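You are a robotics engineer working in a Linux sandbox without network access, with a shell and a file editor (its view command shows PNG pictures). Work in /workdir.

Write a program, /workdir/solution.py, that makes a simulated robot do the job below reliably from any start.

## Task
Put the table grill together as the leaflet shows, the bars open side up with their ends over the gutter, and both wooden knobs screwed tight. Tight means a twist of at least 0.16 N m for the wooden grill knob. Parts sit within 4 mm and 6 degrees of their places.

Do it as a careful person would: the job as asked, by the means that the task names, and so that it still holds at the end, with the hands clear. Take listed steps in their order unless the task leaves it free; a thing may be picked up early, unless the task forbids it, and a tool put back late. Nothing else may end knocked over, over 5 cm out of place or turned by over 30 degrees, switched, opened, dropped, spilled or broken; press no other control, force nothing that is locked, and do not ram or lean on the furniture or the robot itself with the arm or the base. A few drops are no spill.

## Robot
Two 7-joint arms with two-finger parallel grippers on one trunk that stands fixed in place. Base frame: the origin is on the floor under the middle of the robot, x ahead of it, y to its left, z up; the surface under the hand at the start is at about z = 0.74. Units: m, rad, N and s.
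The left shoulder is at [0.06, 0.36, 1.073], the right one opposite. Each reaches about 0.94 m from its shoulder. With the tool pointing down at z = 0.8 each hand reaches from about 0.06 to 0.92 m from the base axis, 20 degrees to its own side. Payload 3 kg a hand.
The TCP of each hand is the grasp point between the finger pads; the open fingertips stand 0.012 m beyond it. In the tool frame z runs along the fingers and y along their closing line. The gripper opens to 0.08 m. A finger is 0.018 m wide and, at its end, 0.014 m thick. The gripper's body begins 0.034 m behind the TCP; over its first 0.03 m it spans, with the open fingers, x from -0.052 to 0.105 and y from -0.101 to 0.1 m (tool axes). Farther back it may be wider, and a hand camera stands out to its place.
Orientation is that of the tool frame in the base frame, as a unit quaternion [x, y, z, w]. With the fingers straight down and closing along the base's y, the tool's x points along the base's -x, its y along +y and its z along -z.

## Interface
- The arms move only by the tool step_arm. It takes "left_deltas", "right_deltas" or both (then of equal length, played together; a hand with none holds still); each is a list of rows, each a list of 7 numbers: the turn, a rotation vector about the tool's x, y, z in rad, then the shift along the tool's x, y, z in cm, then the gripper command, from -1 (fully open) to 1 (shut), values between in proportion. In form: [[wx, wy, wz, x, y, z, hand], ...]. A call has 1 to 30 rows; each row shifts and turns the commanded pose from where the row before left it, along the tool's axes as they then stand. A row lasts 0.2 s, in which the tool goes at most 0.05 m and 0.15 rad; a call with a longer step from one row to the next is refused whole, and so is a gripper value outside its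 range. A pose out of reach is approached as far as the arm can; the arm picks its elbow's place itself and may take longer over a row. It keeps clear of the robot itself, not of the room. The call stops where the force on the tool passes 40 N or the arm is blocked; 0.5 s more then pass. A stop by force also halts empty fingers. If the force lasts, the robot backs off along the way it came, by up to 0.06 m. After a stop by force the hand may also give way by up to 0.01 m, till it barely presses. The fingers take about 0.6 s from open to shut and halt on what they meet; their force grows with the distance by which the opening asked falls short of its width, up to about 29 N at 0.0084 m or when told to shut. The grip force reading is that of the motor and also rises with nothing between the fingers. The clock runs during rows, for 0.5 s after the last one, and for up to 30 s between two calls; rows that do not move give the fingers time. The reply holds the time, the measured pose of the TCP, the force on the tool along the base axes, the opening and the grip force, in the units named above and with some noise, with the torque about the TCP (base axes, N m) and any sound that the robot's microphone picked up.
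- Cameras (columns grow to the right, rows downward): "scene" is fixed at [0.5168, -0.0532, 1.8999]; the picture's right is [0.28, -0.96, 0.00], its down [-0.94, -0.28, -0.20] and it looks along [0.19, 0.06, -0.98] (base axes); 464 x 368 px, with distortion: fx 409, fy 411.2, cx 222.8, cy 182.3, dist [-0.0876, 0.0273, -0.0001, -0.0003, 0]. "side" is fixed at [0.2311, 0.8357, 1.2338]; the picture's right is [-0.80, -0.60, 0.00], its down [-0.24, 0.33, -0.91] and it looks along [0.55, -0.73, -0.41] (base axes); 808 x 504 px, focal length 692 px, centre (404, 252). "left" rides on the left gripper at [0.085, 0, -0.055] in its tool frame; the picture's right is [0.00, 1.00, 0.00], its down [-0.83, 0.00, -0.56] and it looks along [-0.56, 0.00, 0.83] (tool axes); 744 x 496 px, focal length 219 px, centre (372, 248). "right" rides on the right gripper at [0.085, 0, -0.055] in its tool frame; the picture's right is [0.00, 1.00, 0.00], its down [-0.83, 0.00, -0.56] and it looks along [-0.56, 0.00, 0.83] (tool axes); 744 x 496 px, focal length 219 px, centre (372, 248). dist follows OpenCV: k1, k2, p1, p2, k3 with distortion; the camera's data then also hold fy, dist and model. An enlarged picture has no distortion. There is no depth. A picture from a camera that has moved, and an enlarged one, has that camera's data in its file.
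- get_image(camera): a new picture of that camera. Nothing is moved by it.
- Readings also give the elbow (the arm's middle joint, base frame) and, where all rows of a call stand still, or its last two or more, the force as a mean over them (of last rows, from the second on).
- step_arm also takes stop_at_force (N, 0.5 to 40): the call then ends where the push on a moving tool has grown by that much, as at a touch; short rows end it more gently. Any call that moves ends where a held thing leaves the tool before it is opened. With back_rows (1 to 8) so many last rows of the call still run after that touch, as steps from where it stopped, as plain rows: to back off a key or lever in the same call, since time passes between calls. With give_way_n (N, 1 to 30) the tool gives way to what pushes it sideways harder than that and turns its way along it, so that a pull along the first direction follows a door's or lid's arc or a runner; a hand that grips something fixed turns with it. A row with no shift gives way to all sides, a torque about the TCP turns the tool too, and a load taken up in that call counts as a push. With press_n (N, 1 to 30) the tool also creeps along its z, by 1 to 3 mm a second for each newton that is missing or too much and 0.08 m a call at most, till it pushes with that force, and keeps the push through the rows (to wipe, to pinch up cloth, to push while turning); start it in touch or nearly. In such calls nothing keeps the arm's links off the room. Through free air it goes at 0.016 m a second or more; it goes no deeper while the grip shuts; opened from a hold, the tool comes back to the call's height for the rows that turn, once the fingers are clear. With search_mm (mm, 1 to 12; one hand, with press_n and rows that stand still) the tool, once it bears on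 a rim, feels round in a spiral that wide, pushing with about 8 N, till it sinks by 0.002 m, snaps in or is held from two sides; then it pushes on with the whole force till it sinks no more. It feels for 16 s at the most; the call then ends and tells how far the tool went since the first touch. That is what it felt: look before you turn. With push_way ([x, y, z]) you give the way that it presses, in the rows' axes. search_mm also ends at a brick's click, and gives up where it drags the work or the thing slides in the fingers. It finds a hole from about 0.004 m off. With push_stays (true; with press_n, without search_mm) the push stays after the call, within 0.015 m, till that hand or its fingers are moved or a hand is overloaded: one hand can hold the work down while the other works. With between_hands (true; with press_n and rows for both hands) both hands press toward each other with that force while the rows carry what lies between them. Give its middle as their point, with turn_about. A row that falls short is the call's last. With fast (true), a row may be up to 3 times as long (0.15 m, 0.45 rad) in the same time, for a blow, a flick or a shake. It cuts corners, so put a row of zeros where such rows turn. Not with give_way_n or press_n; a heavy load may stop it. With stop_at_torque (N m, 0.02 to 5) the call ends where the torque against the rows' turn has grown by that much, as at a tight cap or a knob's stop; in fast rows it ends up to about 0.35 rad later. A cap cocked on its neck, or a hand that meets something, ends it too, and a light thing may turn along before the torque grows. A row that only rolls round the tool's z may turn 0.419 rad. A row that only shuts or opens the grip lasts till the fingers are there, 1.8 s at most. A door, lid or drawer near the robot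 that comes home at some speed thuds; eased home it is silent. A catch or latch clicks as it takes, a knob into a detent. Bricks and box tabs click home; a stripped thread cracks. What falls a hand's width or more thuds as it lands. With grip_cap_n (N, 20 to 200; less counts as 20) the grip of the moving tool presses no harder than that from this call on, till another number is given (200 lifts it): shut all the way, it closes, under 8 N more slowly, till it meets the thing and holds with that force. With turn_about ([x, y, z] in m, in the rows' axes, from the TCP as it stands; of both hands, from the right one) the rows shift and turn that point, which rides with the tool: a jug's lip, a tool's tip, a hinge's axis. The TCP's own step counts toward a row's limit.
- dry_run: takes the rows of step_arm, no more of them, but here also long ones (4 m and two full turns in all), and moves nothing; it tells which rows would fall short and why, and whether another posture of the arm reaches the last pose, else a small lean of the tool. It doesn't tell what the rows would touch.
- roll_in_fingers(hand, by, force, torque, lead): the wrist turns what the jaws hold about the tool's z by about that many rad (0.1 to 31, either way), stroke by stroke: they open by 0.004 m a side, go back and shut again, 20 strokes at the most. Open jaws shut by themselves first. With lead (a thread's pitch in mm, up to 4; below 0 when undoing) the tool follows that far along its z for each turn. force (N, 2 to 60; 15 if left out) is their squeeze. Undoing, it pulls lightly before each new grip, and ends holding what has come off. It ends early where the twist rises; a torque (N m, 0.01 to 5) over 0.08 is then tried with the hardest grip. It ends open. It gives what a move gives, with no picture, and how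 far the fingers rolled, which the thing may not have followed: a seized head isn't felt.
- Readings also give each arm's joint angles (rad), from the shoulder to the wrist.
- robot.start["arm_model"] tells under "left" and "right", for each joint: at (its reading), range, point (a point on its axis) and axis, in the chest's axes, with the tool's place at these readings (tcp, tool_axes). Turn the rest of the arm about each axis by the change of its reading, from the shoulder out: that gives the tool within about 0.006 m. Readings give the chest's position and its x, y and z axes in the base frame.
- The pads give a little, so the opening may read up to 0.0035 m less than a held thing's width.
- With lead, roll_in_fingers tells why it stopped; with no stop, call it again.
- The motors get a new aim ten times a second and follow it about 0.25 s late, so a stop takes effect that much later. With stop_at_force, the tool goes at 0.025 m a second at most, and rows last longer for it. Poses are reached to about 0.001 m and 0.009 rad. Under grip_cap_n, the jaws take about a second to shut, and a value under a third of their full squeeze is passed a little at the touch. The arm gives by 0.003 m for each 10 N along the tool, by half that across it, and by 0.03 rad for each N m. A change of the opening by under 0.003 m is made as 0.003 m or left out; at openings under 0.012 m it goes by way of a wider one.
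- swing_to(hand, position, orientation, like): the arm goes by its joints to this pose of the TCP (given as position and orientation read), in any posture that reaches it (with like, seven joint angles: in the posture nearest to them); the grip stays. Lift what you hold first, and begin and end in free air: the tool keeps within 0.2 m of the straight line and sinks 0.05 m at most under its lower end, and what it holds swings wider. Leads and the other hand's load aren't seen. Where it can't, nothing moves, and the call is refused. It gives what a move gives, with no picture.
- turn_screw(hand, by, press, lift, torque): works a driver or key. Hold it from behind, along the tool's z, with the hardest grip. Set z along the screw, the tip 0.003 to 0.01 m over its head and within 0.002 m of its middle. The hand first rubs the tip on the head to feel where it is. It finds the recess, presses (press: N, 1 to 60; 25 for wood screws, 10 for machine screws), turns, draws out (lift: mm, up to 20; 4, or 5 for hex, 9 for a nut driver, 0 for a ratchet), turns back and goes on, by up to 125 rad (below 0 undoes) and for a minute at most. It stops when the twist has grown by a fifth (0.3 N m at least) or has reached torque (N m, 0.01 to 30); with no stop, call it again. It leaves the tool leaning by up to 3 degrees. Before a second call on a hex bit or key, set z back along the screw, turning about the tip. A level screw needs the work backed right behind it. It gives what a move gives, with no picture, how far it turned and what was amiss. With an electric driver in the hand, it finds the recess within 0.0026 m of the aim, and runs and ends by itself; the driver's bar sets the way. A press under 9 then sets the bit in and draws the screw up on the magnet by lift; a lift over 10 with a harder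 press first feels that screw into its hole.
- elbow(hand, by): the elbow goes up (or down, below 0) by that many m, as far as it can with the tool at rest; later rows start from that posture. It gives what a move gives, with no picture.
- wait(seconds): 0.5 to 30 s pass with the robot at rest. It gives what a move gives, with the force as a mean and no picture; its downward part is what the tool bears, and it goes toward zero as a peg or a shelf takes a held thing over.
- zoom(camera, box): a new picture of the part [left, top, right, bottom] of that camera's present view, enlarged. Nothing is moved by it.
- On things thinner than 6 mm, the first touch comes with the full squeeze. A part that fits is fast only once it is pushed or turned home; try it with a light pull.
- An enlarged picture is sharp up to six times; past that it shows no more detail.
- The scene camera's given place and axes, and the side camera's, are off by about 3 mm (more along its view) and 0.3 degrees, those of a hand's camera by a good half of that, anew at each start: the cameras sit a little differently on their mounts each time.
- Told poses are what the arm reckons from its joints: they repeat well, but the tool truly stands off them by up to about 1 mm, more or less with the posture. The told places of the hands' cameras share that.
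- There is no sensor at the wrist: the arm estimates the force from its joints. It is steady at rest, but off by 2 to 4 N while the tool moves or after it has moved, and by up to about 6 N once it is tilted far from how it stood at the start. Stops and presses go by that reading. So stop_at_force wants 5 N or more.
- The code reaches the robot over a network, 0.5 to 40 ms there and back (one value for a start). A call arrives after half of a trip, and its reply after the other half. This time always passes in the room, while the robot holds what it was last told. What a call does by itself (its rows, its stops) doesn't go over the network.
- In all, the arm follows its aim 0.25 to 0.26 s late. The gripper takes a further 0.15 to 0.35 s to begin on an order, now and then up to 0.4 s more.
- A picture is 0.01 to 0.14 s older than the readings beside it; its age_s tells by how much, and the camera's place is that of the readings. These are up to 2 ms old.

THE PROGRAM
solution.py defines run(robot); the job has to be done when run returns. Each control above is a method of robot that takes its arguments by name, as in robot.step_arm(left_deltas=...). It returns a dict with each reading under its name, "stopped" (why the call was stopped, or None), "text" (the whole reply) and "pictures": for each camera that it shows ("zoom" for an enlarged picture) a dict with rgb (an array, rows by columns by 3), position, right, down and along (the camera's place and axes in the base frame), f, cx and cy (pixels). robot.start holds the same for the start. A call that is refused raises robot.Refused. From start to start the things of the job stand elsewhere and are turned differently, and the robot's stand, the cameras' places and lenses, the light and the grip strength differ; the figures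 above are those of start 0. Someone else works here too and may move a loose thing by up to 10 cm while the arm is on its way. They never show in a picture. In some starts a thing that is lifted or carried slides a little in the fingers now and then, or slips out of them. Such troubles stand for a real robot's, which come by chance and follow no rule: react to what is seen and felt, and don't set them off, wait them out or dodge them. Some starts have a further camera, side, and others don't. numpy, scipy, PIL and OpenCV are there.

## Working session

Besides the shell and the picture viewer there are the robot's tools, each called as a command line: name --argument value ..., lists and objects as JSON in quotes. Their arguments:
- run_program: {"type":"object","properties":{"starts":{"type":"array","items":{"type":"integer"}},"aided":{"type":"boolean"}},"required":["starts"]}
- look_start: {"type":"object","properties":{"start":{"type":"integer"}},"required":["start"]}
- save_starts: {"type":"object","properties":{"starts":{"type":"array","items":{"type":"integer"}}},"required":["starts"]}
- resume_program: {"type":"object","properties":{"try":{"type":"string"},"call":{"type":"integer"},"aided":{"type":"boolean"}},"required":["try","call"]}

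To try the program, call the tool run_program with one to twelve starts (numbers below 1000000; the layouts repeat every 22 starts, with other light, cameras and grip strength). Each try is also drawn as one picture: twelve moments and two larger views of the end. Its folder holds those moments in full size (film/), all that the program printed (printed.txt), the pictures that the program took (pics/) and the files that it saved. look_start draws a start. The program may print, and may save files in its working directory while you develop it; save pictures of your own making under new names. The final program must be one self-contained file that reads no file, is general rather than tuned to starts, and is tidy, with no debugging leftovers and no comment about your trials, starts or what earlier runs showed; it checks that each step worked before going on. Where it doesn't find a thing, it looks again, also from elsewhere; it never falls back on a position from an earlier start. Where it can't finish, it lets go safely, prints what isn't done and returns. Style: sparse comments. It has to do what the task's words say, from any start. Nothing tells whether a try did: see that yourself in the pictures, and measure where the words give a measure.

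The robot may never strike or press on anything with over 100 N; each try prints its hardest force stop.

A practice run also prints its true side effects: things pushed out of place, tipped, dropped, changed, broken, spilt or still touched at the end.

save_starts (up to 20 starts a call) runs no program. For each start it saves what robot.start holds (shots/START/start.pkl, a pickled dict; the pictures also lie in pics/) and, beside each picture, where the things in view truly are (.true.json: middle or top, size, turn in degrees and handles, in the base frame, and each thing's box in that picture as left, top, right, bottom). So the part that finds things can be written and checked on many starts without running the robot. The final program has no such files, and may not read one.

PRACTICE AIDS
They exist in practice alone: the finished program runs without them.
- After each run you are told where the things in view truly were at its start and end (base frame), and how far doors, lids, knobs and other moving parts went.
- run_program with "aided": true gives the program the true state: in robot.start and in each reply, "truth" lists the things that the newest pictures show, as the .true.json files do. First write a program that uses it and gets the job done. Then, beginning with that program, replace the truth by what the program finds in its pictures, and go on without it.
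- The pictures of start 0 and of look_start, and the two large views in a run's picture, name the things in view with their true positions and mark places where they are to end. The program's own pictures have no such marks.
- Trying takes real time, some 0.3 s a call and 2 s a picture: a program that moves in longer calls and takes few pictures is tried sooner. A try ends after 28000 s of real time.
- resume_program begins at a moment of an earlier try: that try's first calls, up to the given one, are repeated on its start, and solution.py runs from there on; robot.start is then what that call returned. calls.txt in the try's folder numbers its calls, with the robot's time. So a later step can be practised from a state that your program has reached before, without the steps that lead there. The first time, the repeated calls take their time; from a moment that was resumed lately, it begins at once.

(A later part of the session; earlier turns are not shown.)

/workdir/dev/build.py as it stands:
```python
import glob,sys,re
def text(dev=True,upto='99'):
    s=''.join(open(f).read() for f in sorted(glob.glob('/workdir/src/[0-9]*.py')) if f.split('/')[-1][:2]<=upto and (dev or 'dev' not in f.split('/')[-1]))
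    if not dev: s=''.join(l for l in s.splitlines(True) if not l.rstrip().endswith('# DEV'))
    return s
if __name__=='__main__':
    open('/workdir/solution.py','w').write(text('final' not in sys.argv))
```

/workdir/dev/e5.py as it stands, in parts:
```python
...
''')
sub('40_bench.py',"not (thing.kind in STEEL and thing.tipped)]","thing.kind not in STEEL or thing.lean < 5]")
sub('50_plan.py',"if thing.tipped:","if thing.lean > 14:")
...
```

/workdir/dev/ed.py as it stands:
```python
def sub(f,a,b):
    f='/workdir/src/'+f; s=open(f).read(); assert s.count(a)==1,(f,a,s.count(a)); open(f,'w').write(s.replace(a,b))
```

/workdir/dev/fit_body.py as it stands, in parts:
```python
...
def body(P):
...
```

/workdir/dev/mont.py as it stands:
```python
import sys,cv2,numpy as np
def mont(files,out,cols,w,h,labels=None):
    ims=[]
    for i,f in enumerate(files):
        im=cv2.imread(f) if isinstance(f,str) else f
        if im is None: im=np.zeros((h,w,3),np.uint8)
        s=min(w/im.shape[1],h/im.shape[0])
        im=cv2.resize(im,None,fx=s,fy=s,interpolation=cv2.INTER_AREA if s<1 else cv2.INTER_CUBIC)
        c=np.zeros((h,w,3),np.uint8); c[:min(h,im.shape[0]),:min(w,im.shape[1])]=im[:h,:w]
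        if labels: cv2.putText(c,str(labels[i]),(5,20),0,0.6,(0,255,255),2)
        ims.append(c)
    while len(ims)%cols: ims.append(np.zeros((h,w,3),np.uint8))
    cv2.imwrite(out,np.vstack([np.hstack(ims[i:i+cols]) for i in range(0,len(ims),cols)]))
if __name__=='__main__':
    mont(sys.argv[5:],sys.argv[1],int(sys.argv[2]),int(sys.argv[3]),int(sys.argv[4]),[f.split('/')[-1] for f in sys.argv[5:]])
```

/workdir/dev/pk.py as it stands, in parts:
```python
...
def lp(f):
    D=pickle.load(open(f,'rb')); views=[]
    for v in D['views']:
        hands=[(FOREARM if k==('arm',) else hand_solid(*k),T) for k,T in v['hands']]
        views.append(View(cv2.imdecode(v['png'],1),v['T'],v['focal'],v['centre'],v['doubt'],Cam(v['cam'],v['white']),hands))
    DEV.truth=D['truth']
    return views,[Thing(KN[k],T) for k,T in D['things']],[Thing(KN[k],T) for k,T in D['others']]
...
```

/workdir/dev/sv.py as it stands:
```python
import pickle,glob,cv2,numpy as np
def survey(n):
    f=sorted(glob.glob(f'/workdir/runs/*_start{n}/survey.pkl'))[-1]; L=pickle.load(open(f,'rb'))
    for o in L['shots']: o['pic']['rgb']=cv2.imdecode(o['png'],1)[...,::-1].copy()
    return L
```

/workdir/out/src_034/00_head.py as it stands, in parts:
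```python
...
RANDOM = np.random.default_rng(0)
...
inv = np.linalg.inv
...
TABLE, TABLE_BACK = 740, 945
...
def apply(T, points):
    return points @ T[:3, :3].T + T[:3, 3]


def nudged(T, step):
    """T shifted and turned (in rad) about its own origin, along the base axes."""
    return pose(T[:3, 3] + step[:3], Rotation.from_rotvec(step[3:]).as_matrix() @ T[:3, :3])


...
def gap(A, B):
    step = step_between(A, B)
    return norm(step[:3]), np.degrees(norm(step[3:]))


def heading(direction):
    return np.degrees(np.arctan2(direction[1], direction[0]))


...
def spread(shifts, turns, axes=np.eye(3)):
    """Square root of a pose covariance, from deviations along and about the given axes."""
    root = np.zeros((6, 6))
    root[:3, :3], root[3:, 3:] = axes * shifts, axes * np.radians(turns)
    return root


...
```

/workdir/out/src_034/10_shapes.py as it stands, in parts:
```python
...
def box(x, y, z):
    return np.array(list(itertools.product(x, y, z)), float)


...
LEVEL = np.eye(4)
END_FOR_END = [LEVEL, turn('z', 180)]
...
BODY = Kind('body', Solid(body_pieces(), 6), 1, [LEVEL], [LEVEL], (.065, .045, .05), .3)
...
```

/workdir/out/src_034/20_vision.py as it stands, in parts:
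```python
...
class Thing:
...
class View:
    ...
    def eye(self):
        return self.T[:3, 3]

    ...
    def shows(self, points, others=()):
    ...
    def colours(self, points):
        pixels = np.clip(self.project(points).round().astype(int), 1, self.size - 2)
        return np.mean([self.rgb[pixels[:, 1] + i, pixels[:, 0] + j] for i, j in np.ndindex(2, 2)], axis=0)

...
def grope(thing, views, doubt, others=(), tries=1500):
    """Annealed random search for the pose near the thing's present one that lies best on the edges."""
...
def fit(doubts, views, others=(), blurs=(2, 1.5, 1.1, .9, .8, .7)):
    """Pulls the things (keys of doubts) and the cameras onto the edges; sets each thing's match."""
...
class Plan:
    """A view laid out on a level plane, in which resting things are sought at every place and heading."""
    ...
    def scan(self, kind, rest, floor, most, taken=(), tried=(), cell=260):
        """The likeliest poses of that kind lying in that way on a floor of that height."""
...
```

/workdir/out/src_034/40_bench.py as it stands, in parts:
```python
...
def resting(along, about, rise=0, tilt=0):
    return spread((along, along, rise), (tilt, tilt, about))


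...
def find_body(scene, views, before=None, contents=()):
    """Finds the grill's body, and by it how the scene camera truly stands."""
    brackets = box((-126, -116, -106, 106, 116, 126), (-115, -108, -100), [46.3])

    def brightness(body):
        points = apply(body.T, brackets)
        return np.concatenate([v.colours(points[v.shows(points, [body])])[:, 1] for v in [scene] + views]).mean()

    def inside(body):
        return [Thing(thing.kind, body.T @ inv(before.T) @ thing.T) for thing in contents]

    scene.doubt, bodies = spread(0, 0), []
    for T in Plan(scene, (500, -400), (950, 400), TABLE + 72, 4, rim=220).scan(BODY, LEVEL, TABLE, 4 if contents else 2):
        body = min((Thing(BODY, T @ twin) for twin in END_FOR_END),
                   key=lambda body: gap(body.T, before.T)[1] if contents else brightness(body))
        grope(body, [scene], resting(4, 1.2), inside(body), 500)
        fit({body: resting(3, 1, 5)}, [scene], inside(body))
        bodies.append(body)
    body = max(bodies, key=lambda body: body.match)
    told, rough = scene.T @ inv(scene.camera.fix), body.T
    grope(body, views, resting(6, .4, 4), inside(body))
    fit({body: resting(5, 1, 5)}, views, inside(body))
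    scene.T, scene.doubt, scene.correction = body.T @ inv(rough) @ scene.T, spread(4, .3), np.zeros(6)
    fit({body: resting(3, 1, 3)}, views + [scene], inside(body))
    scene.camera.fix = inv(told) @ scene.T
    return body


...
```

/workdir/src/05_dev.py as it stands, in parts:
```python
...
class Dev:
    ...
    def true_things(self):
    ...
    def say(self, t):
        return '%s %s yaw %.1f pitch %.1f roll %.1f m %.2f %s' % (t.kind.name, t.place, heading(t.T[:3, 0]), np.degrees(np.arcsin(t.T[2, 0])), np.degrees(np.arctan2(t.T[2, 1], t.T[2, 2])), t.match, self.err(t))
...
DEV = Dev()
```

```bash
cd /workdir; cat src/30_robot.py; cat dev/pk.py dev/t_find.py dev/ed.py
```

```text
# ---------------------------------------------------------------- arms and cameras

class Trouble(Exception):
    """A step went wrong, so that the things have to be looked at anew."""


def tool_down(place, yaw=0, pitch=0):
    """At yaw 0 the hand's camera is toward the robot; pitch swings the fingertips away from it."""
    return shift(*place) @ turn('z', yaw) @ turn('y', 180 - pitch)


def rigid(place, axes):
    return pose(1000 * np.array(place), Rotation.from_matrix(axes).as_matrix())


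def eased(count):
    return (1 - np.cos(np.arange(1, count + 1) * np.pi / count)) / 2


class Camera:
    def __init__(self, name, picture):
        self.name, self.lens = name, picture
        self.size = np.array(picture['rgb'].shape[1::-1])
        self.told = self.told_pose(picture)
        self.fix, self.white = np.eye(4), np.zeros(2, np.float32)

    @staticmethod
    def told_pose(picture):
        return rigid(picture['position'], np.c_[picture['right'], picture['down'], picture['along']])

    def pixels(self, T, points):
        lens, local = self.lens, apply(inv(T), points)
        local[:, 2] = np.maximum(local[:, 2], .2 * norm(local, axis=1))
        matrix = np.array([[lens['f'], 0, lens['cx']], [0, lens.get('fy', lens['f']), lens['cy']], [0, 0, 1]])
        distortion = np.array(lens.get('dist', np.zeros(5)), float)
        return cv2.projectPoints(local, np.zeros(3), np.zeros(3), matrix, distortion)[0][:, 0]


class Arm:
    UPPER, FORE, WRIST_OFFSET, TOOL = 326.6, 392.8, 88, 207

    def __init__(self, name, start):
        model = start['arm_model'][name]
        chest = rigid(start['chest position'], np.transpose(start['chest axes']))
        self.name, self.side = name, 1 if name == 'left' else -1
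        self.shoulder = apply(chest, 1000 * np.array(model['point'][1]))
        self.rolls = np.sort(self.side * np.degrees(model['range'][6]))
        self.camera = Camera(name, start['pictures'][name])
        self.opening, self.parked, self.load, self.in_hand, self.grasp = 80, False, None, None, None
        self.read(start)
        self.mount = inv(self.T) @ self.camera.told

    def read(self, reply):
        def reading(key):
            return np.array(reply[f'{self.name}_{key}'])
        self.width, self.squeeze = 1000 * reading('grip_width'), reading('finger_force')
        self.elbow = 1000 * reading('elbow')
        self.force = reading('contact_force')  # DEV
        self.joints = np.degrees(reading('joint angles'))  # DEV
        self.roll = self.side * np.degrees(reading('joint angles')[6])
        self.stand(pose(1000 * reading('position'), Rotation.from_quat(reading('orientation')).as_matrix()))

    def stand(self, T):
        self.T = T
        if self.load:
            self.load.T = T @ self.in_hand

    def holds(self, grasp):
        width, leeway = grasp.becomes.width, grasp.becomes.leeway
        return self.opening == 0 and max(.6, width - 4 - leeway) < self.width < width + 2.5 + leeway

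    def take(self, thing, grasp):
        """The jaws centre and square what they shut on; for the rest it stays as it was seen."""
        slack = step_between(inv(grasp.T), inv(self.T) @ thing.T) * (1, 0, 1, 0, 1, 0)
        self.load, self.in_hand, self.grasp = thing, nudged(inv(grasp.becomes.T), slack), grasp.becomes

    def overhead(self, T):
        """A pose over that one from which the arm can swing freely."""
        out = (T[:3, 3] - self.shoulder) * (1, 1, 0)
        place = self.shoulder + unit(out) * min(norm(out), 720)
        return pose((*place[:2], max(T[2, 3], SWING_HEIGHT)), T[:3, :3])

    def posture(self, T):
        """With the elbow up: the reach to spare, the forearm's twist and the tool's roll."""
        z = T[:3, 2]
        forearm = unit((T[:3, 3] - self.shoulder) * (1, 1, 0))
        for _ in range(4):
            out = unit(forearm - (forearm @ z) * z)
            arm = T[:3, 3] - self.TOOL * z - self.WRIST_OFFSET * out - self.shoulder
            length, level = norm(arm), unit(arm * (1, 1, 0))
            corner = np.arccos(min(1, (self.FORE ** 2 + length ** 2 - self.UPPER ** 2) / (2 * self.FORE * length)))
            dip = corner + .21 - np.arcsin(arm[2] / length)
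            forearm = level * np.cos(dip) - UP * np.sin(dip)
        under = -level * np.sin(dip) - UP * np.cos(dip)
        twist = np.degrees(np.arctan2(z @ np.cross(forearm, under), z @ under))
        roll = np.degrees(np.arctan2(-out @ T[:3, 1], -out @ T[:3, 0]))
        return self.UPPER + self.FORE - length, twist, self.rolls.mean() + wrap(roll - self.rolls.mean())

    def strain(self, T):
        """How awkward that pose is; infinite where the arm cannot take it."""
        spare, twist, roll = self.posture(T)
        room = min(roll - self.rolls[0], self.rolls[1] - roll)
        if spare < 6 or abs(twist) > 125 or room < 8:
            return np.inf
        return max(0, 25 - spare) / 10 + max(0, abs(twist) - 70) / 30 + max(0, 30 - room) / 15 + abs(roll) / 120

    def line(self, start, goal, speed=45):
        """Poses, one for each row, that turn the way round on which the wrist keeps off its stop."""
        quaternion = Rotation.from_matrix(goal[:3, :3] @ start[:3, :3].T).as_quat()
        swing = heading(goal[:3, 3] - self.shoulder) - heading(start[:3, 3] - self.shoulder)
        roll = self.posture(start)[2]
        natural = swing + self.posture(goal)[2] - (self.roll + wrap(roll - self.roll) if start is self.T else roll)
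        yaw = wrap(2 * np.degrees(np.arctan2(quaternion[2], quaternion[3])))
        if abs(yaw) > 30:
            yaw = natural + wrap(yaw - natural)
        step = step_between(start, pose(goal[:3, 3], (turn('z', -yaw) @ goal)[:3, :3]))
        rows = max(norm(step[:3]) / speed, (norm(step[3:]) + np.radians(abs(yaw))) / .145)
        path = []
        for s in eased(int(np.ceil(1.58 * rows)) or 1):
            T = nudged(start, s * step)
            path.append(pose(T[:3, 3], (turn('z', s * yaw) @ T)[:3, :3]))
        return path

    def through(self, goals, speed=45):
        return [T for start, goal in zip([self.T] + goals, goals) for T in self.line(start, goal, speed)]

    def rows(self, path):
        rows = []
        for A, B in zip([self.T] + path, path):
            step = inv(A) @ B
            turned = Rotation.from_matrix(step[:3, :3]).as_rotvec()
            rows.append(np.r_[turned, step[:3, 3] / 10, 1 - self.opening / 40].tolist())
        return rows

    def solids(self, camera):
        opening = 2 * round(self.width / 2)
        if camera is self.camera:
            return [(hand_solid(opening, False), self.T)]
        along = unit(apply(self.T, np.array([0, 0, -self.TOOL])) - self.elbow)
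        across = unit(np.cross(UP, along))
        return [(hand_solid(opening), self.T), (FOREARM, pose(self.elbow, np.c_[across, np.cross(along, across), along]))]


class Rig:
    def __init__(self, robot):
        self.robot = robot
        self.arms = self.left, self.right = Arm('left', robot.start), Arm('right', robot.start)
        self.scene = Camera('scene', robot.start['pictures']['scene'])

    def other(self, arm):
        return self.right if arm is self.left else self.left

    def call(self, control, **arguments):
        try:
            reply = getattr(self.robot, control)(**arguments)
        except self.robot.Refused as refusal:
            raise Trouble(f'{control} was refused: {refusal}')
        if 'left_position' in reply:
            for arm in self.arms:
                arm.read(reply)
        DEV.called(self, control, arguments, reply)  # DEV
        return reply

    def play(self, paths, **options):
        """Takes the hands along their paths together; tells why they were stopped, if they were."""
        count = max(map(len, paths.values()))
        paths = {arm: path + path[-1:] * (count - len(path)) for arm, path in paths.items()}
        for row in range(0, count, 30):
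            rows = {f'{arm.name}_deltas': arm.rows(path[row:row + 30]) for arm, path in paths.items()}
            reply = self.call('step_arm', **rows, **options)
            if reply['stopped']:
                return reply['stopped']

    def shortfall(self, arm, goals):
        """Why the hand cannot go straight through those poses; empty if it can."""
        path = arm.through(goals)
        rows = arm.rows(path[::-(len(path) // 30 + 1)][::-1])
        reply = self.call('dry_run', **{f'{arm.name}_deltas': rows})
        if 'fall short' in reply['text']: DEV.log('   dry', reply['text'][-400:], arm.joints)  # DEV
        return reply['text'].partition('fall short')[2]

    def swing(self, arm, T):
        """Goes by the joints, which puts the elbow up and unwinds the wrist; tells whether it found a way."""
        _, twist, roll = arm.posture(T)
        like = (-arm.side * heading(T[:3, 3] - arm.shoulder), 10, 0, 110, -arm.side * twist, 60, arm.side * roll)
        try:
            reply = self.call('swing_to', hand=arm.name, position=(T[:3, 3] / 1000).tolist(), like=np.radians(like).tolist(),
                              orientation=Rotation.from_matrix(T[:3, :3]).as_quat().tolist())
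        except Trouble:
            DEV.log('   swing refused')  # DEV
            return False
        DEV.log('   swung', arm.name, gap(arm.T, T), arm.joints)  # DEV
        if reply['stopped']:
            raise Trouble(reply['stopped'])
        return True

    def move(self, ways, speed=45, within=6):
        """Takes each hand through its poses in free air, and corrects it till it is that near the last."""
        paths = {arm: arm.through(goals, speed) + goals[-1:] for arm, goals in ways.items()}
        for _ in range(3):
            stopped = self.play(paths)
            if stopped:
                raise Trouble(stopped)
            misses = {arm: np.hypot(*np.multiply(gap(arm.T, goals[-1]), (1, 1.5))) for arm, goals in ways.items()}
            paths = {arm: arm.through(ways[arm][-1:]) + ways[arm][-1:] for arm in ways if misses[arm] > within}
            if not paths or max(misses.values()) > 30:
                break
        for arm in paths: misses[arm] > 6 and DEV.log('   missed', arm.name, step_between(ways[arm][-1], arm.T) * (1, 1, 1, 57, 57, 57), ways[arm][-1][:3].T.ravel(), arm.posture(ways[arm][-1]), arm.force, arm.joints, arm.elbow, self.call('dry_run', **{arm.name + '_deltas': arm.rows(ways[arm][-1:])})['text'][-300:])  # DEV
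        if max(misses.values()) > 6:
            raise Trouble('a hand did not get to its place')

    def feel(self, arm, goal, force=6, speed=1.5):
        """A slow straight move that ends at a touch; tells how far it fell short."""
        step = step_between(arm.T, goal)
        count = int(max(norm(step[:3]) / speed, norm(step[3:]) / .02)) + 1
        self.play({arm: [nudged(arm.T, step * (k + 1) / count) for k in range(count)]}, stop_at_force=force)
        return (goal[:3, 3] - arm.T[:3, 3]) @ unit(step[:3])

    def grip(self, openings):
        for arm, opening in openings.items():
            arm.opening = opening
        self.play({arm: [arm.T] for arm in openings})

    def zoom(self, camera, low, high):
        size = np.clip((high - low) / camera.size, 1 / 6, .999).max() * camera.size
        low = np.clip((low + high - size) / 2, 0, camera.size - size)
        picture = self.call('zoom', camera=camera.name, box=[*map(int, low), *map(int, low + size)])['pictures']['zoom']
        told = camera.told_pose(picture)
        for arm in self.arms:
            if arm.camera is camera:
                arm.stand(told @ inv(arm.mount))
        doubt = spread(.7, .08) if camera is self.scene else spread(.4, .1)
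        return View(picture['rgb'], told @ camera.fix, picture['f'], np.array([picture['cx'], picture['cy']]) - .5,
                    doubt, camera, [solid for arm in self.arms for solid in arm.solids(camera)])

    def look(self, arm, points, border=10):
        """An enlarged view of those points from that hand, or from the scene camera if there is none."""
        camera = arm.camera if arm else self.scene
        pixels = camera.pixels((arm.T @ arm.mount if arm else camera.told) @ camera.fix, points)
        pixels = np.clip(pixels, 0, camera.size)
        return self.zoom(camera, pixels.min(0) - border, pixels.max(0) + border)

    def mosaic(self, low, high, focal=1150):
        """The scene camera's view of that part of the table, put together from enlargements."""
        camera = self.scene
        pixels = camera.pixels(camera.told, grid(low, high, 20, TABLE + 20))
        pixels = pixels[((pixels > 0) & (pixels < camera.size)).all(1)]
        size = np.floor(camera.size * min(1, camera.lens['f'] / focal))
        counts = np.ceil((np.ptp(pixels, axis=0) - 6) / (size - 6)).astype(int)
        corners = pixels.min(0) + np.array(list(np.ndindex(*counts))) * (size - 6)
        return stitch([self.zoom(camera, corner, corner + size) for corner in corners
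                       if ((pixels > corner + 3) & (pixels < corner + size - 3)).all(1).sum() > 8])

    def calibrate(self, arm):
        """Finds how the camera truly sits on the hand, from its view of the open fingers."""
        pads = Thing(FingerPads(), arm.T)
        view = self.look(arm, apply(arm.T, pads.solid.points), 18)
        view.T, view.hands, pads.T = arm.mount, [], np.eye(4)
        grope(pads, [view], spread(2, 0))
        view.T, view.doubt, pads.T = inv(pads.T) @ view.T, spread(2, .17), np.eye(4)
        fit({pads: spread(0, 0)}, [view])
        if pads.match > .4:
            arm.camera.fix = inv(arm.mount) @ view.T
        DEV.log('pads', arm.name, pads.match, arm.camera.fix[:3, 3])  # DEV
from core import *
KN={k.name:k for k in [BODY]+PARTS}
class Cam:
    def __init__(s,name,white): s.name=name; s.fix=np.eye(4); s.white=white
def lp(f):
    D=pickle.load(open(f,'rb')); views=[]
    for v in D['views']:
        hands=[(FOREARM if k==('arm',) else hand_solid(*k),T) for k,T in v['hands']]
        views.append(View(cv2.imdecode(v['png'],1),v['T'],v['focal'],v['centre'],v['doubt'],Cam(v['cam'],v['white']),hands))
    DEV.truth=D['truth']
    return views,[Thing(KN[k],T) for k,T in D['things']],[Thing(KN[k],T) for k,T in D['others']]
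def crop(v,c,r,things,s=6,cols=((0,255,0),(0,0,255),(255,255,0))):
    p=v.project(np.array(c,float)); M=np.array([[s,0,-s*(p[0]-r)],[0,s,-s*(p[1]-r)]])
    im=cv2.warpAffine((255*(v.rgb[...,::-1]/255.)**.7).astype(np.uint8),M,(2*r*s,2*r*s),flags=cv2.INTER_CUBIC)
    for t,col in zip(things,cols):
        for a,b in (v.project(apply(t.T,t.solid.points[v.visible(t,[],3000)]))-p+r)*s: cv2.circle(im,(int(a),int(b)),1,col,-1)
    return im
from pk import *
DEV.quiet=True; DEV.log=lambda *a: '-v' in sys.argv and print('   ',*map(DEV.fmt,a))
for f in [a for a in sys.argv[1:] if a[0]!='-']:
    V,T,O=lp(f); t0=time.time()
    known=[T[0]]+[t for t in T[1:] if (abs(apply(inv(T[0].T),t.place)[:2])<(180,120)).all() and t.place[2]>768]
    found=Search(V,known,lambda t:[]).run(()); tr=DEV.true_things()
    e=lambda t:min(norm(u.place-t.place) for u in tr if u.kind is t.kind)
    print(f[8:],'%.0fs'%(time.time()-t0),'|'.join('%s %s/%d %.2f e%.0f'%(k.name[:3],sum(e(t)<7 for t in found if t.kind is k),k.count,min([t.merit for t in found if t.kind is k and e(t)<7 and t not in known]+[9]),max([e(t) for t in found if t.kind is k]+[0])) for k in PARTS),[DEV.say(t) for t in found if t.lean>14],flush=True)
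def sub(f,a,b):
    f='/workdir/src/'+f; s=open(f).read(); assert s.count(a)==1,(f,a,s.count(a)); open(f,'w').write(s.replace(a,b))
```

```bash
cd /workdir; grep -n "survey body\|TROUBLE\|  body \[" runs/035_start138/log.txt | cut -c1-200 | head -40; ls runs/035_start138 | grep pkl | head -30
```

```text
7:[31 25s] survey body [739.2  83.8 740.1] yaw 89.2 pitch 0.0 roll 0.0 m 0.45 err[0.7 0.1 0.1] 180
19:[75 95s] survey body [739.2  83.8 740.2] yaw 89.3 pitch 0.0 roll -0.1 m 0.45 err[0.7 0.1 0.2] 180
26:[87 135s]    body [738.9  84.  740.2] yaw 89.2 pitch -0.0 roll -0.1 m 0.45 err[0.4 0.3 0.2] 180
28:[97 153s]    body [622.8  69.7 740.3] yaw 89.8 pitch -0.1 roll -0.0 m 0.47 err[ 0.3 -0.3  0.3] 180
36:[114 179s]    body [622.9  68.9 740.5] yaw 89.8 pitch -0.1 roll -0.1 m 0.44 err[ 0.4 -1.1  0.5] 180
39:[120 186s]    body [622.8  68.8 740.7] yaw 89.8 pitch -0.1 roll -0.1 m 0.44 err[ 0.3 -1.2  0.7] 180
42:[125 190s]    body [623.2  69.  740.6] yaw 89.8 pitch -0.1 roll -0.1 m 0.42 err[ 0.7 -1.   0.6] 180
50:[139 211s]    body [622.9  68.7 740.7] yaw 89.8 pitch -0.1 roll -0.1 m 0.42 err[ 0.4 -1.3  0.7] 180
53:[144 218s]    body [622.8  68.7 740.7] yaw 89.8 pitch -0.1 roll -0.1 m 0.39 err[ 0.3 -1.3  0.7] 180
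56:[149 222s]    body [623.   68.8 740.7] yaw 89.8 pitch -0.1 roll -0.1 m 0.41 err[ 0.5 -1.2  0.7] 180
64:[163 242s]    body [623.   69.  740.7] yaw 89.8 pitch -0.1 roll -0.1 m 0.40 err[ 0.5 -1.   0.7] 180
67:[170 251s]    body [622.8  69.  740.6] yaw 89.8 pitch -0.1 roll -0.1 m 0.39 err[ 0.3 -1.   0.6] 180
70:[175 255s]    body [623.   68.8 740.6] yaw 89.8 pitch -0.1 roll -0.1 m 0.39 err[ 0.5 -1.2  0.6] 180
78:[188 277s] !!!!!!!! TROUBLE DROP brick at [672.4 -10.5 851.9]
82:[220 302s] survey body [623.3  69.3 740.3] yaw 89.8 pitch -0.1 roll -0.1 m 0.41 err[ 0.8 -0.7  0.3] 180
96:[236 353s]    body [623.   69.5 740.4] yaw 89.8 pitch -0.1 roll -0.1 m 0.39 err[ 0.5 -0.5  0.4] 180
98:[246 366s]    body [611.4  95.5 740.3] yaw 90.0 pitch -0.1 roll -0.0 m 0.40 err[-0.1  0.5  0.3] 180
106:[282 422s] survey body [611.9  95.4 740.2] yaw 90.0 pitch -0.1 roll -0.0 m 0.39 err[0.4 0.4 0.2] 180
121:[307 486s]    body [611.9  95.7 740.1] yaw 90.1 pitch 0.0 roll -0.1 m 0.39 err[0.4 0.7 0.1] 180
124:[312 493s]    body [612.1  96.1 740.1] yaw 90.1 pitch 0.0 roll -0.1 m 0.40 err[0.6 1.1 0.1] 180
127:[317 497s]    body [612.1  96.2 740. ] yaw 90.1 pitch 0.0 roll -0.1 m 0.39 err[ 0.6  1.2 -0. ] 180
137:[335 522s]    body [612.1  95.1 740.3] yaw 90.0 pitch 0.0 roll -0.1 m 0.37 err[0.6 0.1 0.3] 180
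140:[340 530s]    body [611.9  95.1 740.5] yaw 90.1 pitch -0.0 roll -0.1 m 0.37 err[0.4 0.1 0.5] 180
143:[345 533s]    body [612.   95.1 740.6] yaw 90.0 pitch -0.0 roll -0.1 m 0.37 err[0.5 0.1 0.6] 180
145:[345 533s] !!!!!!!! TROUBLE the bearer has not settled in its place
149:[376 558s] survey body [612.   95.5 740.1] yaw 90.0 pitch -0.0 roll -0.1 m 0.39 err[0.5 0.5 0.1] 180
168:[405 646s]    body [611.8  95.1 740.5] yaw 90.0 pitch -0.0 roll -0.1 m 0.37 err[0.3 0.1 0.5] 180
188:[429 672s]    body [611.8  94.9 740.8] yaw 90.0 pitch -0.1 roll -0.1 m 0.37 err[ 0.3 -0.1  0.8] 180
208:[453 698s]    body [611.8  95.  740.8] yaw 90.0 pitch -0.1 roll -0.1 m 0.37 err[0.3 0.  0.8] 180
228:[472 723s] !!!!!!!! TROUBLE the bearer does not go in
234:[507 759s] survey body [612.   95.4 740.2] yaw 90.0 pitch -0.1 roll -0.1 m 0.38 err[0.5 0.4 0.2] 180
254:[539 859s]    body [611.8  94.9 740.5] yaw 90.0 pitch -0.0 roll -0.1 m 0.37 err[ 0.3 -0.1  0.5] 180
274:[562 887s] !!!!!!!! TROUBLE DROP bearer at [539.8  95.8 855.4]
278:[594 911s] survey body [612.   95.5 740.2] yaw 90.0 pitch -0.1 roll -0.1 m 0.38 err[0.5 0.5 0.2] 180
300:[629 1028s]    body [612.   95.  740.6] yaw 90.0 pitch -0.0 roll -0.1 m 0.37 err[ 0.5 -0.   0.6] 180
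320:[653 1054s]    body [611.8  94.9 740.7] yaw 90.0 pitch -0.1 roll -0.1 m 0.38 err[ 0.3 -0.1  0.7] 180
340:[678 1081s]    body [611.9  94.9 740.7] yaw 90.0 pitch -0.1 roll -0.1 m 0.38 err[ 0.4 -0.1  0.7] 180
360:[697 1106s] !!!!!!!! TROUBLE the bearer does not go in
366:[732 1135s] survey body [612.   95.6 740.3] yaw 90.0 pitch -0.1 roll -0.1 m 0.39 err[0.5 0.6 0.3] 180
385:[752 1135s] !!!!!!!! TROUBLE no bearer can be taken
d033_survey.pkl
d040_pick.pkl
d077_survey.pkl
d105_pick.pkl
d114_held.pkl
d120_held.pkl
d125_left.pkl
d130_pick.pkl
d139_held.pkl
d144_held.pkl
d149_left.pkl
d154_pick.pkl
d163_held.pkl
d170_held.pkl
d175_left.pkl
d180_pick.pkl
d226_survey.pkl
d290_survey.pkl
d297_pick.pkl
d307_held.pkl
d312_held.pkl
d317_left.pkl
d326_pick.pkl
d335_held.pkl
d340_held.pkl
d345_left.pkl
d388_survey.pkl
d395_pick.pkl
d405_held.pkl
d429_held.pkl
```

```bash
cd /workdir; head -20 runs/035_start138/log.txt | cut -c1-200; python3 -c "
import cv2
im=cv2.imread('runs/035_start138/d033_survey.jpg'); print(im.shape)
cv2.imwrite('dev/m.png', im[:, :1500])
"; ls shots | wc -l; ls shots | tr '\n' ' '
```

```text
[1 3s]    swung left (0.46 0.26) [ -42.8  -51.6   19.6  170.9   51.9   61.6 -101.2]
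[3 8s]    swung right (0.45 0.13) [ -42.8  -51.5   19.5  170.9   52.1   61.7 -101.5]
[5 9s] pads left 0.63 [ 2.8 -0.2 -3.1]
[6 9s] pads right 0.67 [-0.5 -0.9  2.2]
[18 14s]    swung left (0.66 0.07) [ 2.7 37.1 -0.6 70.1  0.9 84.8  2.1]
[22 18s]    swung right (0.54 0.17) [ 2.  37.1  0.6 70.   0.1 84.8  2.4]
[31 25s] survey body [739.2  83.8 740.1] yaw 89.2 pitch 0.0 roll 0.0 m 0.45 err[0.7 0.1 0.1] 180
[33 25s]   weighed bearer [ 750.8 -193.5  766.4] yaw -180.0 pitch -0.1 roll 5.4 m 0.52 err[ 0.8 -1.5  0.4] 0 0.67 -> bearer [ 750.9 -190.8  765.9] yaw -179.9 pitch -0.3 roll -6.7 m 0.43 err[ 0.9  1.2 
[33 25s]   parts (4 2 1 6 2)
[33 25s] brinks (-13.79 5.61) ([614.4 347.6 766.4] left [-17.  -0.   0.] [ 0. 50.  0.])
[34 55s]    swung right (0.66 0.13) [ -42.9  -51.6   19.5  170.9   52.1   61.8 -101.5]
[38 60s]   seen knob [613.9 347.7 766.6] yaw 144.1 pitch 1.0 roll 0.0 m 0.54 err[-0.1  0.7 -0.4] 1
[40 61s]   seen knob [613.7 347.7 767. ] yaw 144.0 pitch 0.8 roll 0.0 m 0.54 err[-0.3  0.7 -0. ] 1
[42 66s]   down -0.63 [-0.5  0.2 -0.6] [-0.9 -0.6 -0.2] 38.00
[43 67s]   shut 24.00 39.80 [-0.8 -0.9 -0.9]
[49 79s]    swung left (0.28 0.19) [ -42.9  -51.6   19.7  170.9   51.9   61.7 -101.3]
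[62 84s]    swung left (0.49 0.17) [ 2.1 33.1 -1.3 76.6  1.  82.2  0.8]
[66 89s]    swung right (0.71 0.40) [ 3.8 33.8 -0.3 75.5  1.  82.8  3. ]
[75 95s] survey body [739.2  83.8 740.2] yaw 89.3 pitch 0.0 roll -0.1 m 0.45 err[0.7 0.1 0.2] 180
[77 95s]   weighed bearer [ 751.  -194.   766.6] yaw 0.0 pitch 0.1 roll -7.5 m 0.52 err[ 1.  -2.   0.6] 0 0.67 -> bearer [ 750.8 -192.3  766.2] yaw 0.1 pitch 0.2 roll -0.3 m 0.59 err[ 0.8 -0.3  0.2] 0
(496, 3584, 3)
26
0 1 10 11 12 13 14 15 16 17 18 19 2 20 21 22 23 24 25 3 4 5 6 7 8 9 
```

View /workdir/dev/m.png

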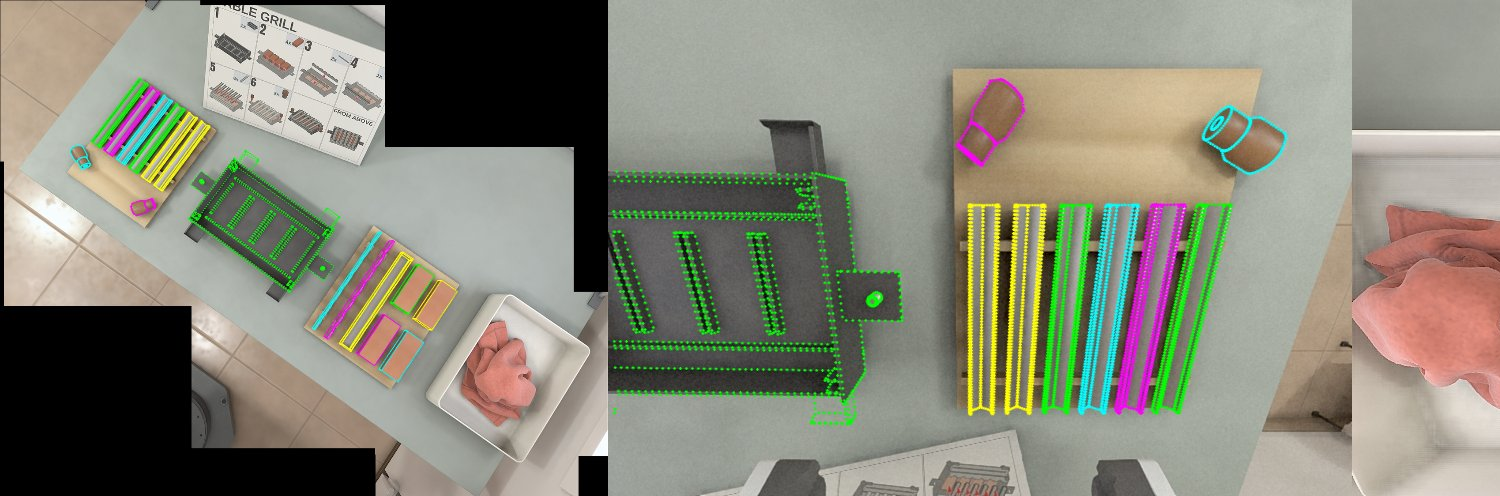

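```bash
cd /workdir/dev; cat core.py | head -30; cat > t_flip.py <<'E'
from pk import *
DEV.quiet=True
V,T,O=lp('../runs/035_start138/d033_survey.pkl')
scene,views=V[0],V[1:]
brackets = box((-126, -116, -106, 106, 116, 126), (-115, -108, -100), [46.3])
def brightness(body):
    points = apply(body.T, brackets)
    return [np.round(v.colours(points[v.shows(points, [body])])[:, 1].mean()) if v.shows(points, [body]).any() else None for v in V]
for tw in END_FOR_END: print(brightness(Thing(BODY,T[0].T@tw)))
for P in Plan(scene, (500, -400), (950, 400), TABLE + 72, 4, rim=220).scan(BODY, LEVEL, TABLE, 4):
    print(P[:3,3], heading(P[:3,0]))
    for tw in END_FOR_END:
        b=Thing(BODY,P@tw); br=brightness(b)
        scene.doubt=spread(0,0)
        grope(b,[scene],resting(4,1.2),[],500); fit({b:resting(3,1,5)},[scene],[])
        print('   ',br,DEV.say(b))
E
python3 t_flip.py
```

```text
import sys,os; os.environ['OPENBLAS_NUM_THREADS']='1'; sys.path.insert(0,'/workdir/dev')
import build,time,pickle,glob,json
open('/workdir/out/_core.py','w').write(build.text())
exec(compile(build.text(),'/workdir/out/_core.py','exec'))
from mont import mont
from sv import survey
np.set_printoptions(precision=2,suppress=True,linewidth=200)
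def draw(view,things,others=(),gamma=.65,r=14,crop=None):
    im=(255*(view.rgb[...,::-1]/255.)**gamma).astype(np.uint8).copy(); allp=[]
    for k,t in enumerate(things):
        idx=view.visible(t,list(others)+list(things),most=2000); uv=view.project(apply(t.T,t.solid.points[idx])); allp.append(uv)
        for a,b in uv: cv2.circle(im,(int(a*16),int(b*16)),r,[(0,255,0),(255,255,0),(0,255,255),(255,0,255)][k%4],-1,cv2.LINE_AA,4)
    if crop is not None and len(np.vstack(allp)):
        uv=np.vstack(allp); lo=np.maximum(uv.min(0)-crop,0).astype(int); hi=(uv.max(0)+crop).astype(int); im=im[lo[1]:hi[1],lo[0]:hi[0]]
    return im
[np.float64(115.0), np.float64(123.0), np.float64(142.0), np.float64(119.0), np.float64(133.0)]
[np.float64(55.0), np.float64(45.0), None, np.float64(32.0), np.float64(58.0)]
[740.  84. 740.] -90.11239691613272
    [np.float64(56.0), np.float64(43.0), None, np.float64(32.0), np.float64(58.0)] body [739.26  83.78 739.81] yaw -90.7 pitch 0.0 roll 0.0 m 0.57 err[ 0.76  0.09 -0.19] 0
    [np.float64(118.0), np.float64(116.0), np.float64(140.0), np.float64(119.0), np.float64(133.0)] body [739.21  83.78 740.1 ] yaw 89.2 pitch 0.0 roll 0.0 m 0.53 err[0.71 0.09 0.1 ] 180
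[708.  84. 740.] 90.55438846647354
    [np.float64(31.0), np.float64(27.0), np.float64(40.0), np.float64(10.0), np.float64(12.0)] body [712.37  84.54 737.75] yaw 88.7 pitch 0.0 roll 0.0 m 0.18 err[-26.13   0.84  -2.25] 180
    [np.float64(148.0), np.float64(136.0), None, np.float64(123.0), np.float64(143.0)] body [712.51  84.59 737.32] yaw -91.3 pitch 0.0 roll 0.0 m 0.18 err[-25.98   0.9   -2.68] 0
[724.  92. 740.] 79.90093267762487
    [np.float64(77.0), np.float64(122.0), np.float64(41.0), np.float64(59.0), np.float64(80.0)] body [726.66  82.81 739.52] yaw 80.2 pitch 0.0 roll 0.0 m 0.12 err[-11.83  -0.88  -0.48] 171
    [np.float64(118.0), np.float64(83.0), None, np.float64(99.0), np.float64(146.0)] body [727.44  84.23 743.18] yaw -99.3 pitch 0.0 roll 0.0 m 0.11 err[-11.05   0.54   3.18] 8
[768.  80. 740.] -93.66357587388742
    [np.float64(29.0), np.float64(41.0), None, np.float64(19.0), np.float64(48.0)] body [764.    83.33 740.03] yaw -90.9 pitch 0.0 roll 0.0 m 0.19 err[25.51 -0.36  0.03] 0
    [np.float64(147.0), np.float64(124.0), np.float64(144.0), np.float64(109.0), np.float64(121.0)] body [765.42  83.23 740.07] yaw 88.5 pitch 0.0 roll 0.0 m 0.17 err[26.92 -0.46  0.07] 180
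```

```bash
cd /workdir/dev; cat > e6.py <<'E'
from ed import sub
sub('40_bench.py','''    def inside(body):
        return [Thing(thing.kind, body.T @ inv(before.T) @ thing.T) for thing in contents]
''','''    def inside(body):
        return [Thing(thing.kind, body.T @ inv(before.T) @ thing.T) for thing in contents]

    def right_way_round(T):
        return min((Thing(BODY, T @ twin) for twin in END_FOR_END),
                   key=lambda body: gap(body.T, before.T)[1] if contents else brightness(body))
''')
sub('40_bench.py','''        body = min((Thing(BODY, T @ twin) for twin in END_FOR_END),
                   key=lambda body: gap(body.T, before.T)[1] if contents else brightness(body))
        grope(body, [scene]''','''        body = right_way_round(T)
        grope(body, [scene]''')
sub('40_bench.py','''    body = max(bodies, key=lambda body: body.match)
    told,''','''    body = right_way_round(max(bodies, key=lambda body: body.match).T)
    told,''')
E
python3 e6.py; ls -d ../runs/*/ | wc -l; for d in ../runs/*/; do ls $d | grep -m1 "survey.pkl" | sed "s|^|$d|"; done | wc -l; du -sh ../runs; df -h /workdir | tail -1
```

```text
140
126
22G	../runs
/dev/vda        252G   23G   59G  28% /
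```

```bash
cd /workdir/dev; cat > t_flip.py <<'E'
from pk import *
DEV.quiet=True
import os
fs=[]
for d in sorted(glob.glob('../runs/*/')):
    p=sorted(glob.glob(d+'d0[0-4]*_survey.pkl'))
    if p: fs.append(p[0])
fs=fs[int(sys.argv[1])::2]
for f in fs:
    try: V,T,O=lp(f)
    except Exception as e: print(f,'skip',e); continue
    tr=[t for t in DEV.true_things() if t.kind is BODY]
    out=[]
    for rep in range(2):
        W=[copy.copy(v) for v in V]
        for v in W[1:]: v.doubt=spread(.4,.1); v.correction=np.zeros(6)
        W[0].T=nudged(W[0].T,np.r_[RANDOM.normal(size=3)*3,np.radians(RANDOM.normal(size=3)*.3)])
        W[0].camera.fix=np.eye(4)
        b=find_body(W[0],W[1:])
        g=gap(b.T,tr[0].T if tr else T[0].T)
        out.append('%.1f %.1f m%.2f %s'%(*g,b.match,'BAD' if g[0]>2.5 or g[1]>1.5 else ''))
    print(f[8:],out,flush=True)
E
(timeout 570 python3 t_flip.py 0 > o1.txt 2>&1 & timeout 570 python3 t_flip.py 1 > o2.txt 2>&1; wait); cat o1.txt o2.txt | wc -l; grep -h "BAD\|skip\|Error" o1.txt o2.txt; tail -3 o1.txt
```

```text
112
013_start0/d018_survey.pkl ['0.9 0.0 m0.51 ', '1.0 180.0 m0.47 BAD']
015_start18/d018_survey.pkl ['0.9 0.4 m0.46 ', '0.9 179.6 m0.43 BAD']
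016_start15/d029_survey.pkl ['0.7 179.6 m0.44 BAD', '0.6 0.4 m0.48 ']
017_start17/d026_survey.pkl ['0.7 179.5 m0.45 BAD', '0.7 0.5 m0.50 ']
018_start24/d027_survey.pkl ['0.9 0.1 m0.45 ', '0.9 179.9 m0.42 BAD']
020_start24/d030_survey.pkl ['0.7 179.7 m0.25 BAD', '0.7 0.4 m0.29 ']
013_start13/d018_survey.pkl ['0.4 0.3 m0.49 ', '0.4 179.7 m0.46 BAD']
013_start6/d018_survey.pkl ['0.7 0.2 m0.48 ', '0.7 179.8 m0.45 BAD']
016_start6/d027_survey.pkl ['1.0 179.8 m0.45 BAD', '0.9 0.2 m0.48 ']
017_start19/d024_survey.pkl ['0.5 179.6 m0.40 BAD', '0.4 0.4 m0.43 ']
021_start12/d029_survey.pkl ['1.1 179.8 m0.23 BAD', '1.2 179.8 m0.23 BAD']
024_start63/d031_survey.pkl ['0.5 0.5 m0.47 ', '0.5 179.5 m0.44 BAD']
035_start132/d028_survey.pkl ['0.8 0.1 m0.51 ', '0.8 0.1 m0.51 ']
035_start136/d032_survey.pkl ['0.9 0.0 m0.50 ', '0.9 0.0 m0.50 ']
035_start139/d029_survey.pkl ['0.3 0.4 m0.48 ', '0.3 0.4 m0.48 ']
```

```bash
cd /workdir/dev; sed -n 36,66p ../src/40_bench.py; cat > t_flip2.py <<'E'
from pk import *
DEV.quiet=True
brackets = box((-126, -116, -106, 106, 116, 126), (-115, -108, -100), [46.3])
for f in ['021_start12/d029','024_start63/d031','013_start0/d018']:
    V,T,O=lp('../runs/%s_survey.pkl'%f)
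    def brightness(body):
        points = apply(body.T, brackets)
        return [(int(v.colours(points[v.shows(points, [body])])[:, 1].mean()),int(v.shows(points, [body]).sum())) if v.shows(points, [body]).any() else None for v in V]
    print(f,len(V),DEV.say(T[0]))
    for tw in END_FOR_END: print(brightness(Thing(BODY,T[0].T@tw)))
    for rep in range(4):
        W=[copy.copy(v) for v in V]
        for v in W[1:]: v.doubt=spread(.4,.1); v.correction=np.zeros(6)
        W[0].T=nudged(W[0].T,np.r_[RANDOM.normal(size=3)*3,np.radians(RANDOM.normal(size=3)*.3)])
        b=find_body(W[0],W[1:]); print('   ',DEV.say(b))
E
python3 t_flip2.py
```

```text
def find_body(scene, views, before=None, contents=()):
    """Finds the grill's body, and by it how the scene camera truly stands."""
    brackets = box((-126, -116, -106, 106, 116, 126), (-115, -108, -100), [46.3])

    def brightness(body):
        points = apply(body.T, brackets)
        return np.concatenate([v.colours(points[v.shows(points, [body])])[:, 1] for v in [scene] + views]).mean()

    def inside(body):
        return [Thing(thing.kind, body.T @ inv(before.T) @ thing.T) for thing in contents]

    def right_way_round(T):
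        return min((Thing(BODY, T @ twin) for twin in END_FOR_END),
                   key=lambda body: gap(body.T, before.T)[1] if contents else brightness(body))

    scene.doubt, bodies = spread(0, 0), []
    for T in Plan(scene, (500, -400), (950, 400), TABLE + 72, 4, rim=220).scan(BODY, LEVEL, TABLE, 4 if contents else 2):
        body = right_way_round(T)
        grope(body, [scene], resting(4, 1.2), inside(body), 500)
        fit({body: resting(3, 1, 5)}, [scene], inside(body))
        bodies.append(body)
    body = right_way_round(max(bodies, key=lambda body: body.match).T)
    told, rough = scene.T @ inv(scene.camera.fix), body.T
    grope(body, views, resting(6, .4, 4), inside(body))
    fit({body: resting(5, 1, 5)}, views, inside(body))
    scene.T, scene.doubt, scene.correction = body.T @ inv(rough) @ scene.T, spread(4, .3), np.zeros(6)
    fit({body: resting(3, 1, 3)}, views + [scene], inside(body))
    scene.camera.fix = inv(told) @ scene.T
    return body

021_start12/d029 5 body [660.82 -63.78 739.37] yaw -90.1 pitch 0.0 roll 0.0 m 0.00 err[-0.68 -0.78 -0.63] 0
[(180, 18), None, (95, 6), (115, 9), (146, 18)]
[(102, 18), (133, 6), (112, 9), (132, 12), (118, 12)]
    body [660.76 -63.72 739.52] yaw 89.8 pitch 0.0 roll 0.0 m 0.23 err[-0.74 -0.72 -0.48] 180
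    body [660.76 -63.73 739.49] yaw 89.8 pitch 0.0 roll 0.0 m 0.23 err[-0.74 -0.73 -0.51] 180
    body [602.45  -1.01 728.57] yaw -2.0 pitch 0.0 roll 0.0 m 0.12 err[-59.05  61.99 -11.43] 88
    body [660.76 -63.73 739.5 ] yaw 89.8 pitch 0.0 roll 0.0 m 0.23 err[-0.74 -0.73 -0.5 ] 180
024_start63/d031 5 body [754.78  86.94 740.57] yaw -93.5 pitch 0.0 roll 0.0 m 0.00 err[ 0.3  -0.14  0.57] 1
[(59, 18), (54, 9), None, (35, 18), (55, 9)]
[(129, 18), (156, 6), (137, 4), (127, 4), (136, 8)]
    body [754.71  87.21 740.36] yaw -93.5 pitch 0.0 roll 0.0 m 0.47 err[0.23 0.13 0.36] 0
    body [754.72  87.2  740.36] yaw -93.5 pitch 0.0 roll 0.0 m 0.47 err[0.24 0.12 0.36] 0
    body [754.73  87.21 740.37] yaw -93.5 pitch 0.0 roll 0.0 m 0.47 err[0.25 0.12 0.37] 0
    body [754.7   87.17 740.41] yaw 86.5 pitch 0.0 roll 0.0 m 0.44 err[0.22 0.09 0.41] 180
013_start0/d018 5 body [692.48  45.16 740.24] yaw -96.0 pitch 0.0 roll 0.0 m 0.00 err[ 1.07 -0.01  0.24] 0
[(55, 18), (46, 9), None, (55, 18), (82, 9)]
[(117, 18), (126, 8), (116, 6), (134, 12), (148, 12)]
    body [692.32  45.14 740.2 ] yaw -96.0 pitch 0.0 roll 0.0 m 0.51 err[ 0.91 -0.03  0.2 ] 0
    body [692.32  45.13 740.2 ] yaw -96.0 pitch 0.0 roll 0.0 m 0.51 err[ 0.92 -0.04  0.2 ] 0
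    body [692.29  45.14 740.19] yaw -96.0 pitch 0.0 roll 0.0 m 0.51 err[ 0.89 -0.03  0.19] 0
    body [692.31  45.13 740.2 ] yaw -96.0 pitch 0.0 roll 0.0 m 0.51 err[ 0.9  -0.04  0.2 ] 0
```

```bash
cd /workdir/dev; cat > e6.py <<'E'
from ed import sub
sub('40_bench.py','''    body = right_way_round(max(bodies, key=lambda body: body.match).T)
    told,''','''    body = max(bodies, key=lambda body: body.match)
    told,''')
sub('40_bench.py','''    fit({body: resting(3, 1, 3)}, views + [scene], inside(body))
    scene.camera''','''    # Only now do all the views agree well enough to tell on which side the dark brackets are.
    body = right_way_round(body.T)
    fit({body: resting(3, 1, 3)}, views + [scene], inside(body))
    scene.camera''')
E
python3 e6.py; sed -i 's/for rep in range(2)/for rep in range(3)/' t_flip.py; (timeout 575 python3 t_flip.py 0 > o1.txt 2>&1 & timeout 575 python3 t_flip.py 1 > o2.txt 2>&1; wait); cat o1.txt o2.txt | wc -l; grep -h "BAD\|skip\|Error" o1.txt o2.txt; tail -3 o1.txt
```

```text
112
021_start12/d029_survey.pkl ['1.2 179.8 m0.23 BAD', '1.1 179.8 m0.23 BAD', '1.1 179.8 m0.23 BAD']
035_start132/d028_survey.pkl ['0.8 0.1 m0.51 ', '0.8 0.1 m0.50 ', '0.8 0.1 m0.51 ']
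035_start136/d032_survey.pkl ['0.9 0.0 m0.50 ', '0.9 0.0 m0.50 ', '0.9 0.0 m0.50 ']
035_start139/d029_survey.pkl ['0.3 0.4 m0.48 ', '0.4 0.4 m0.49 ', '0.3 0.4 m0.48 ']
```

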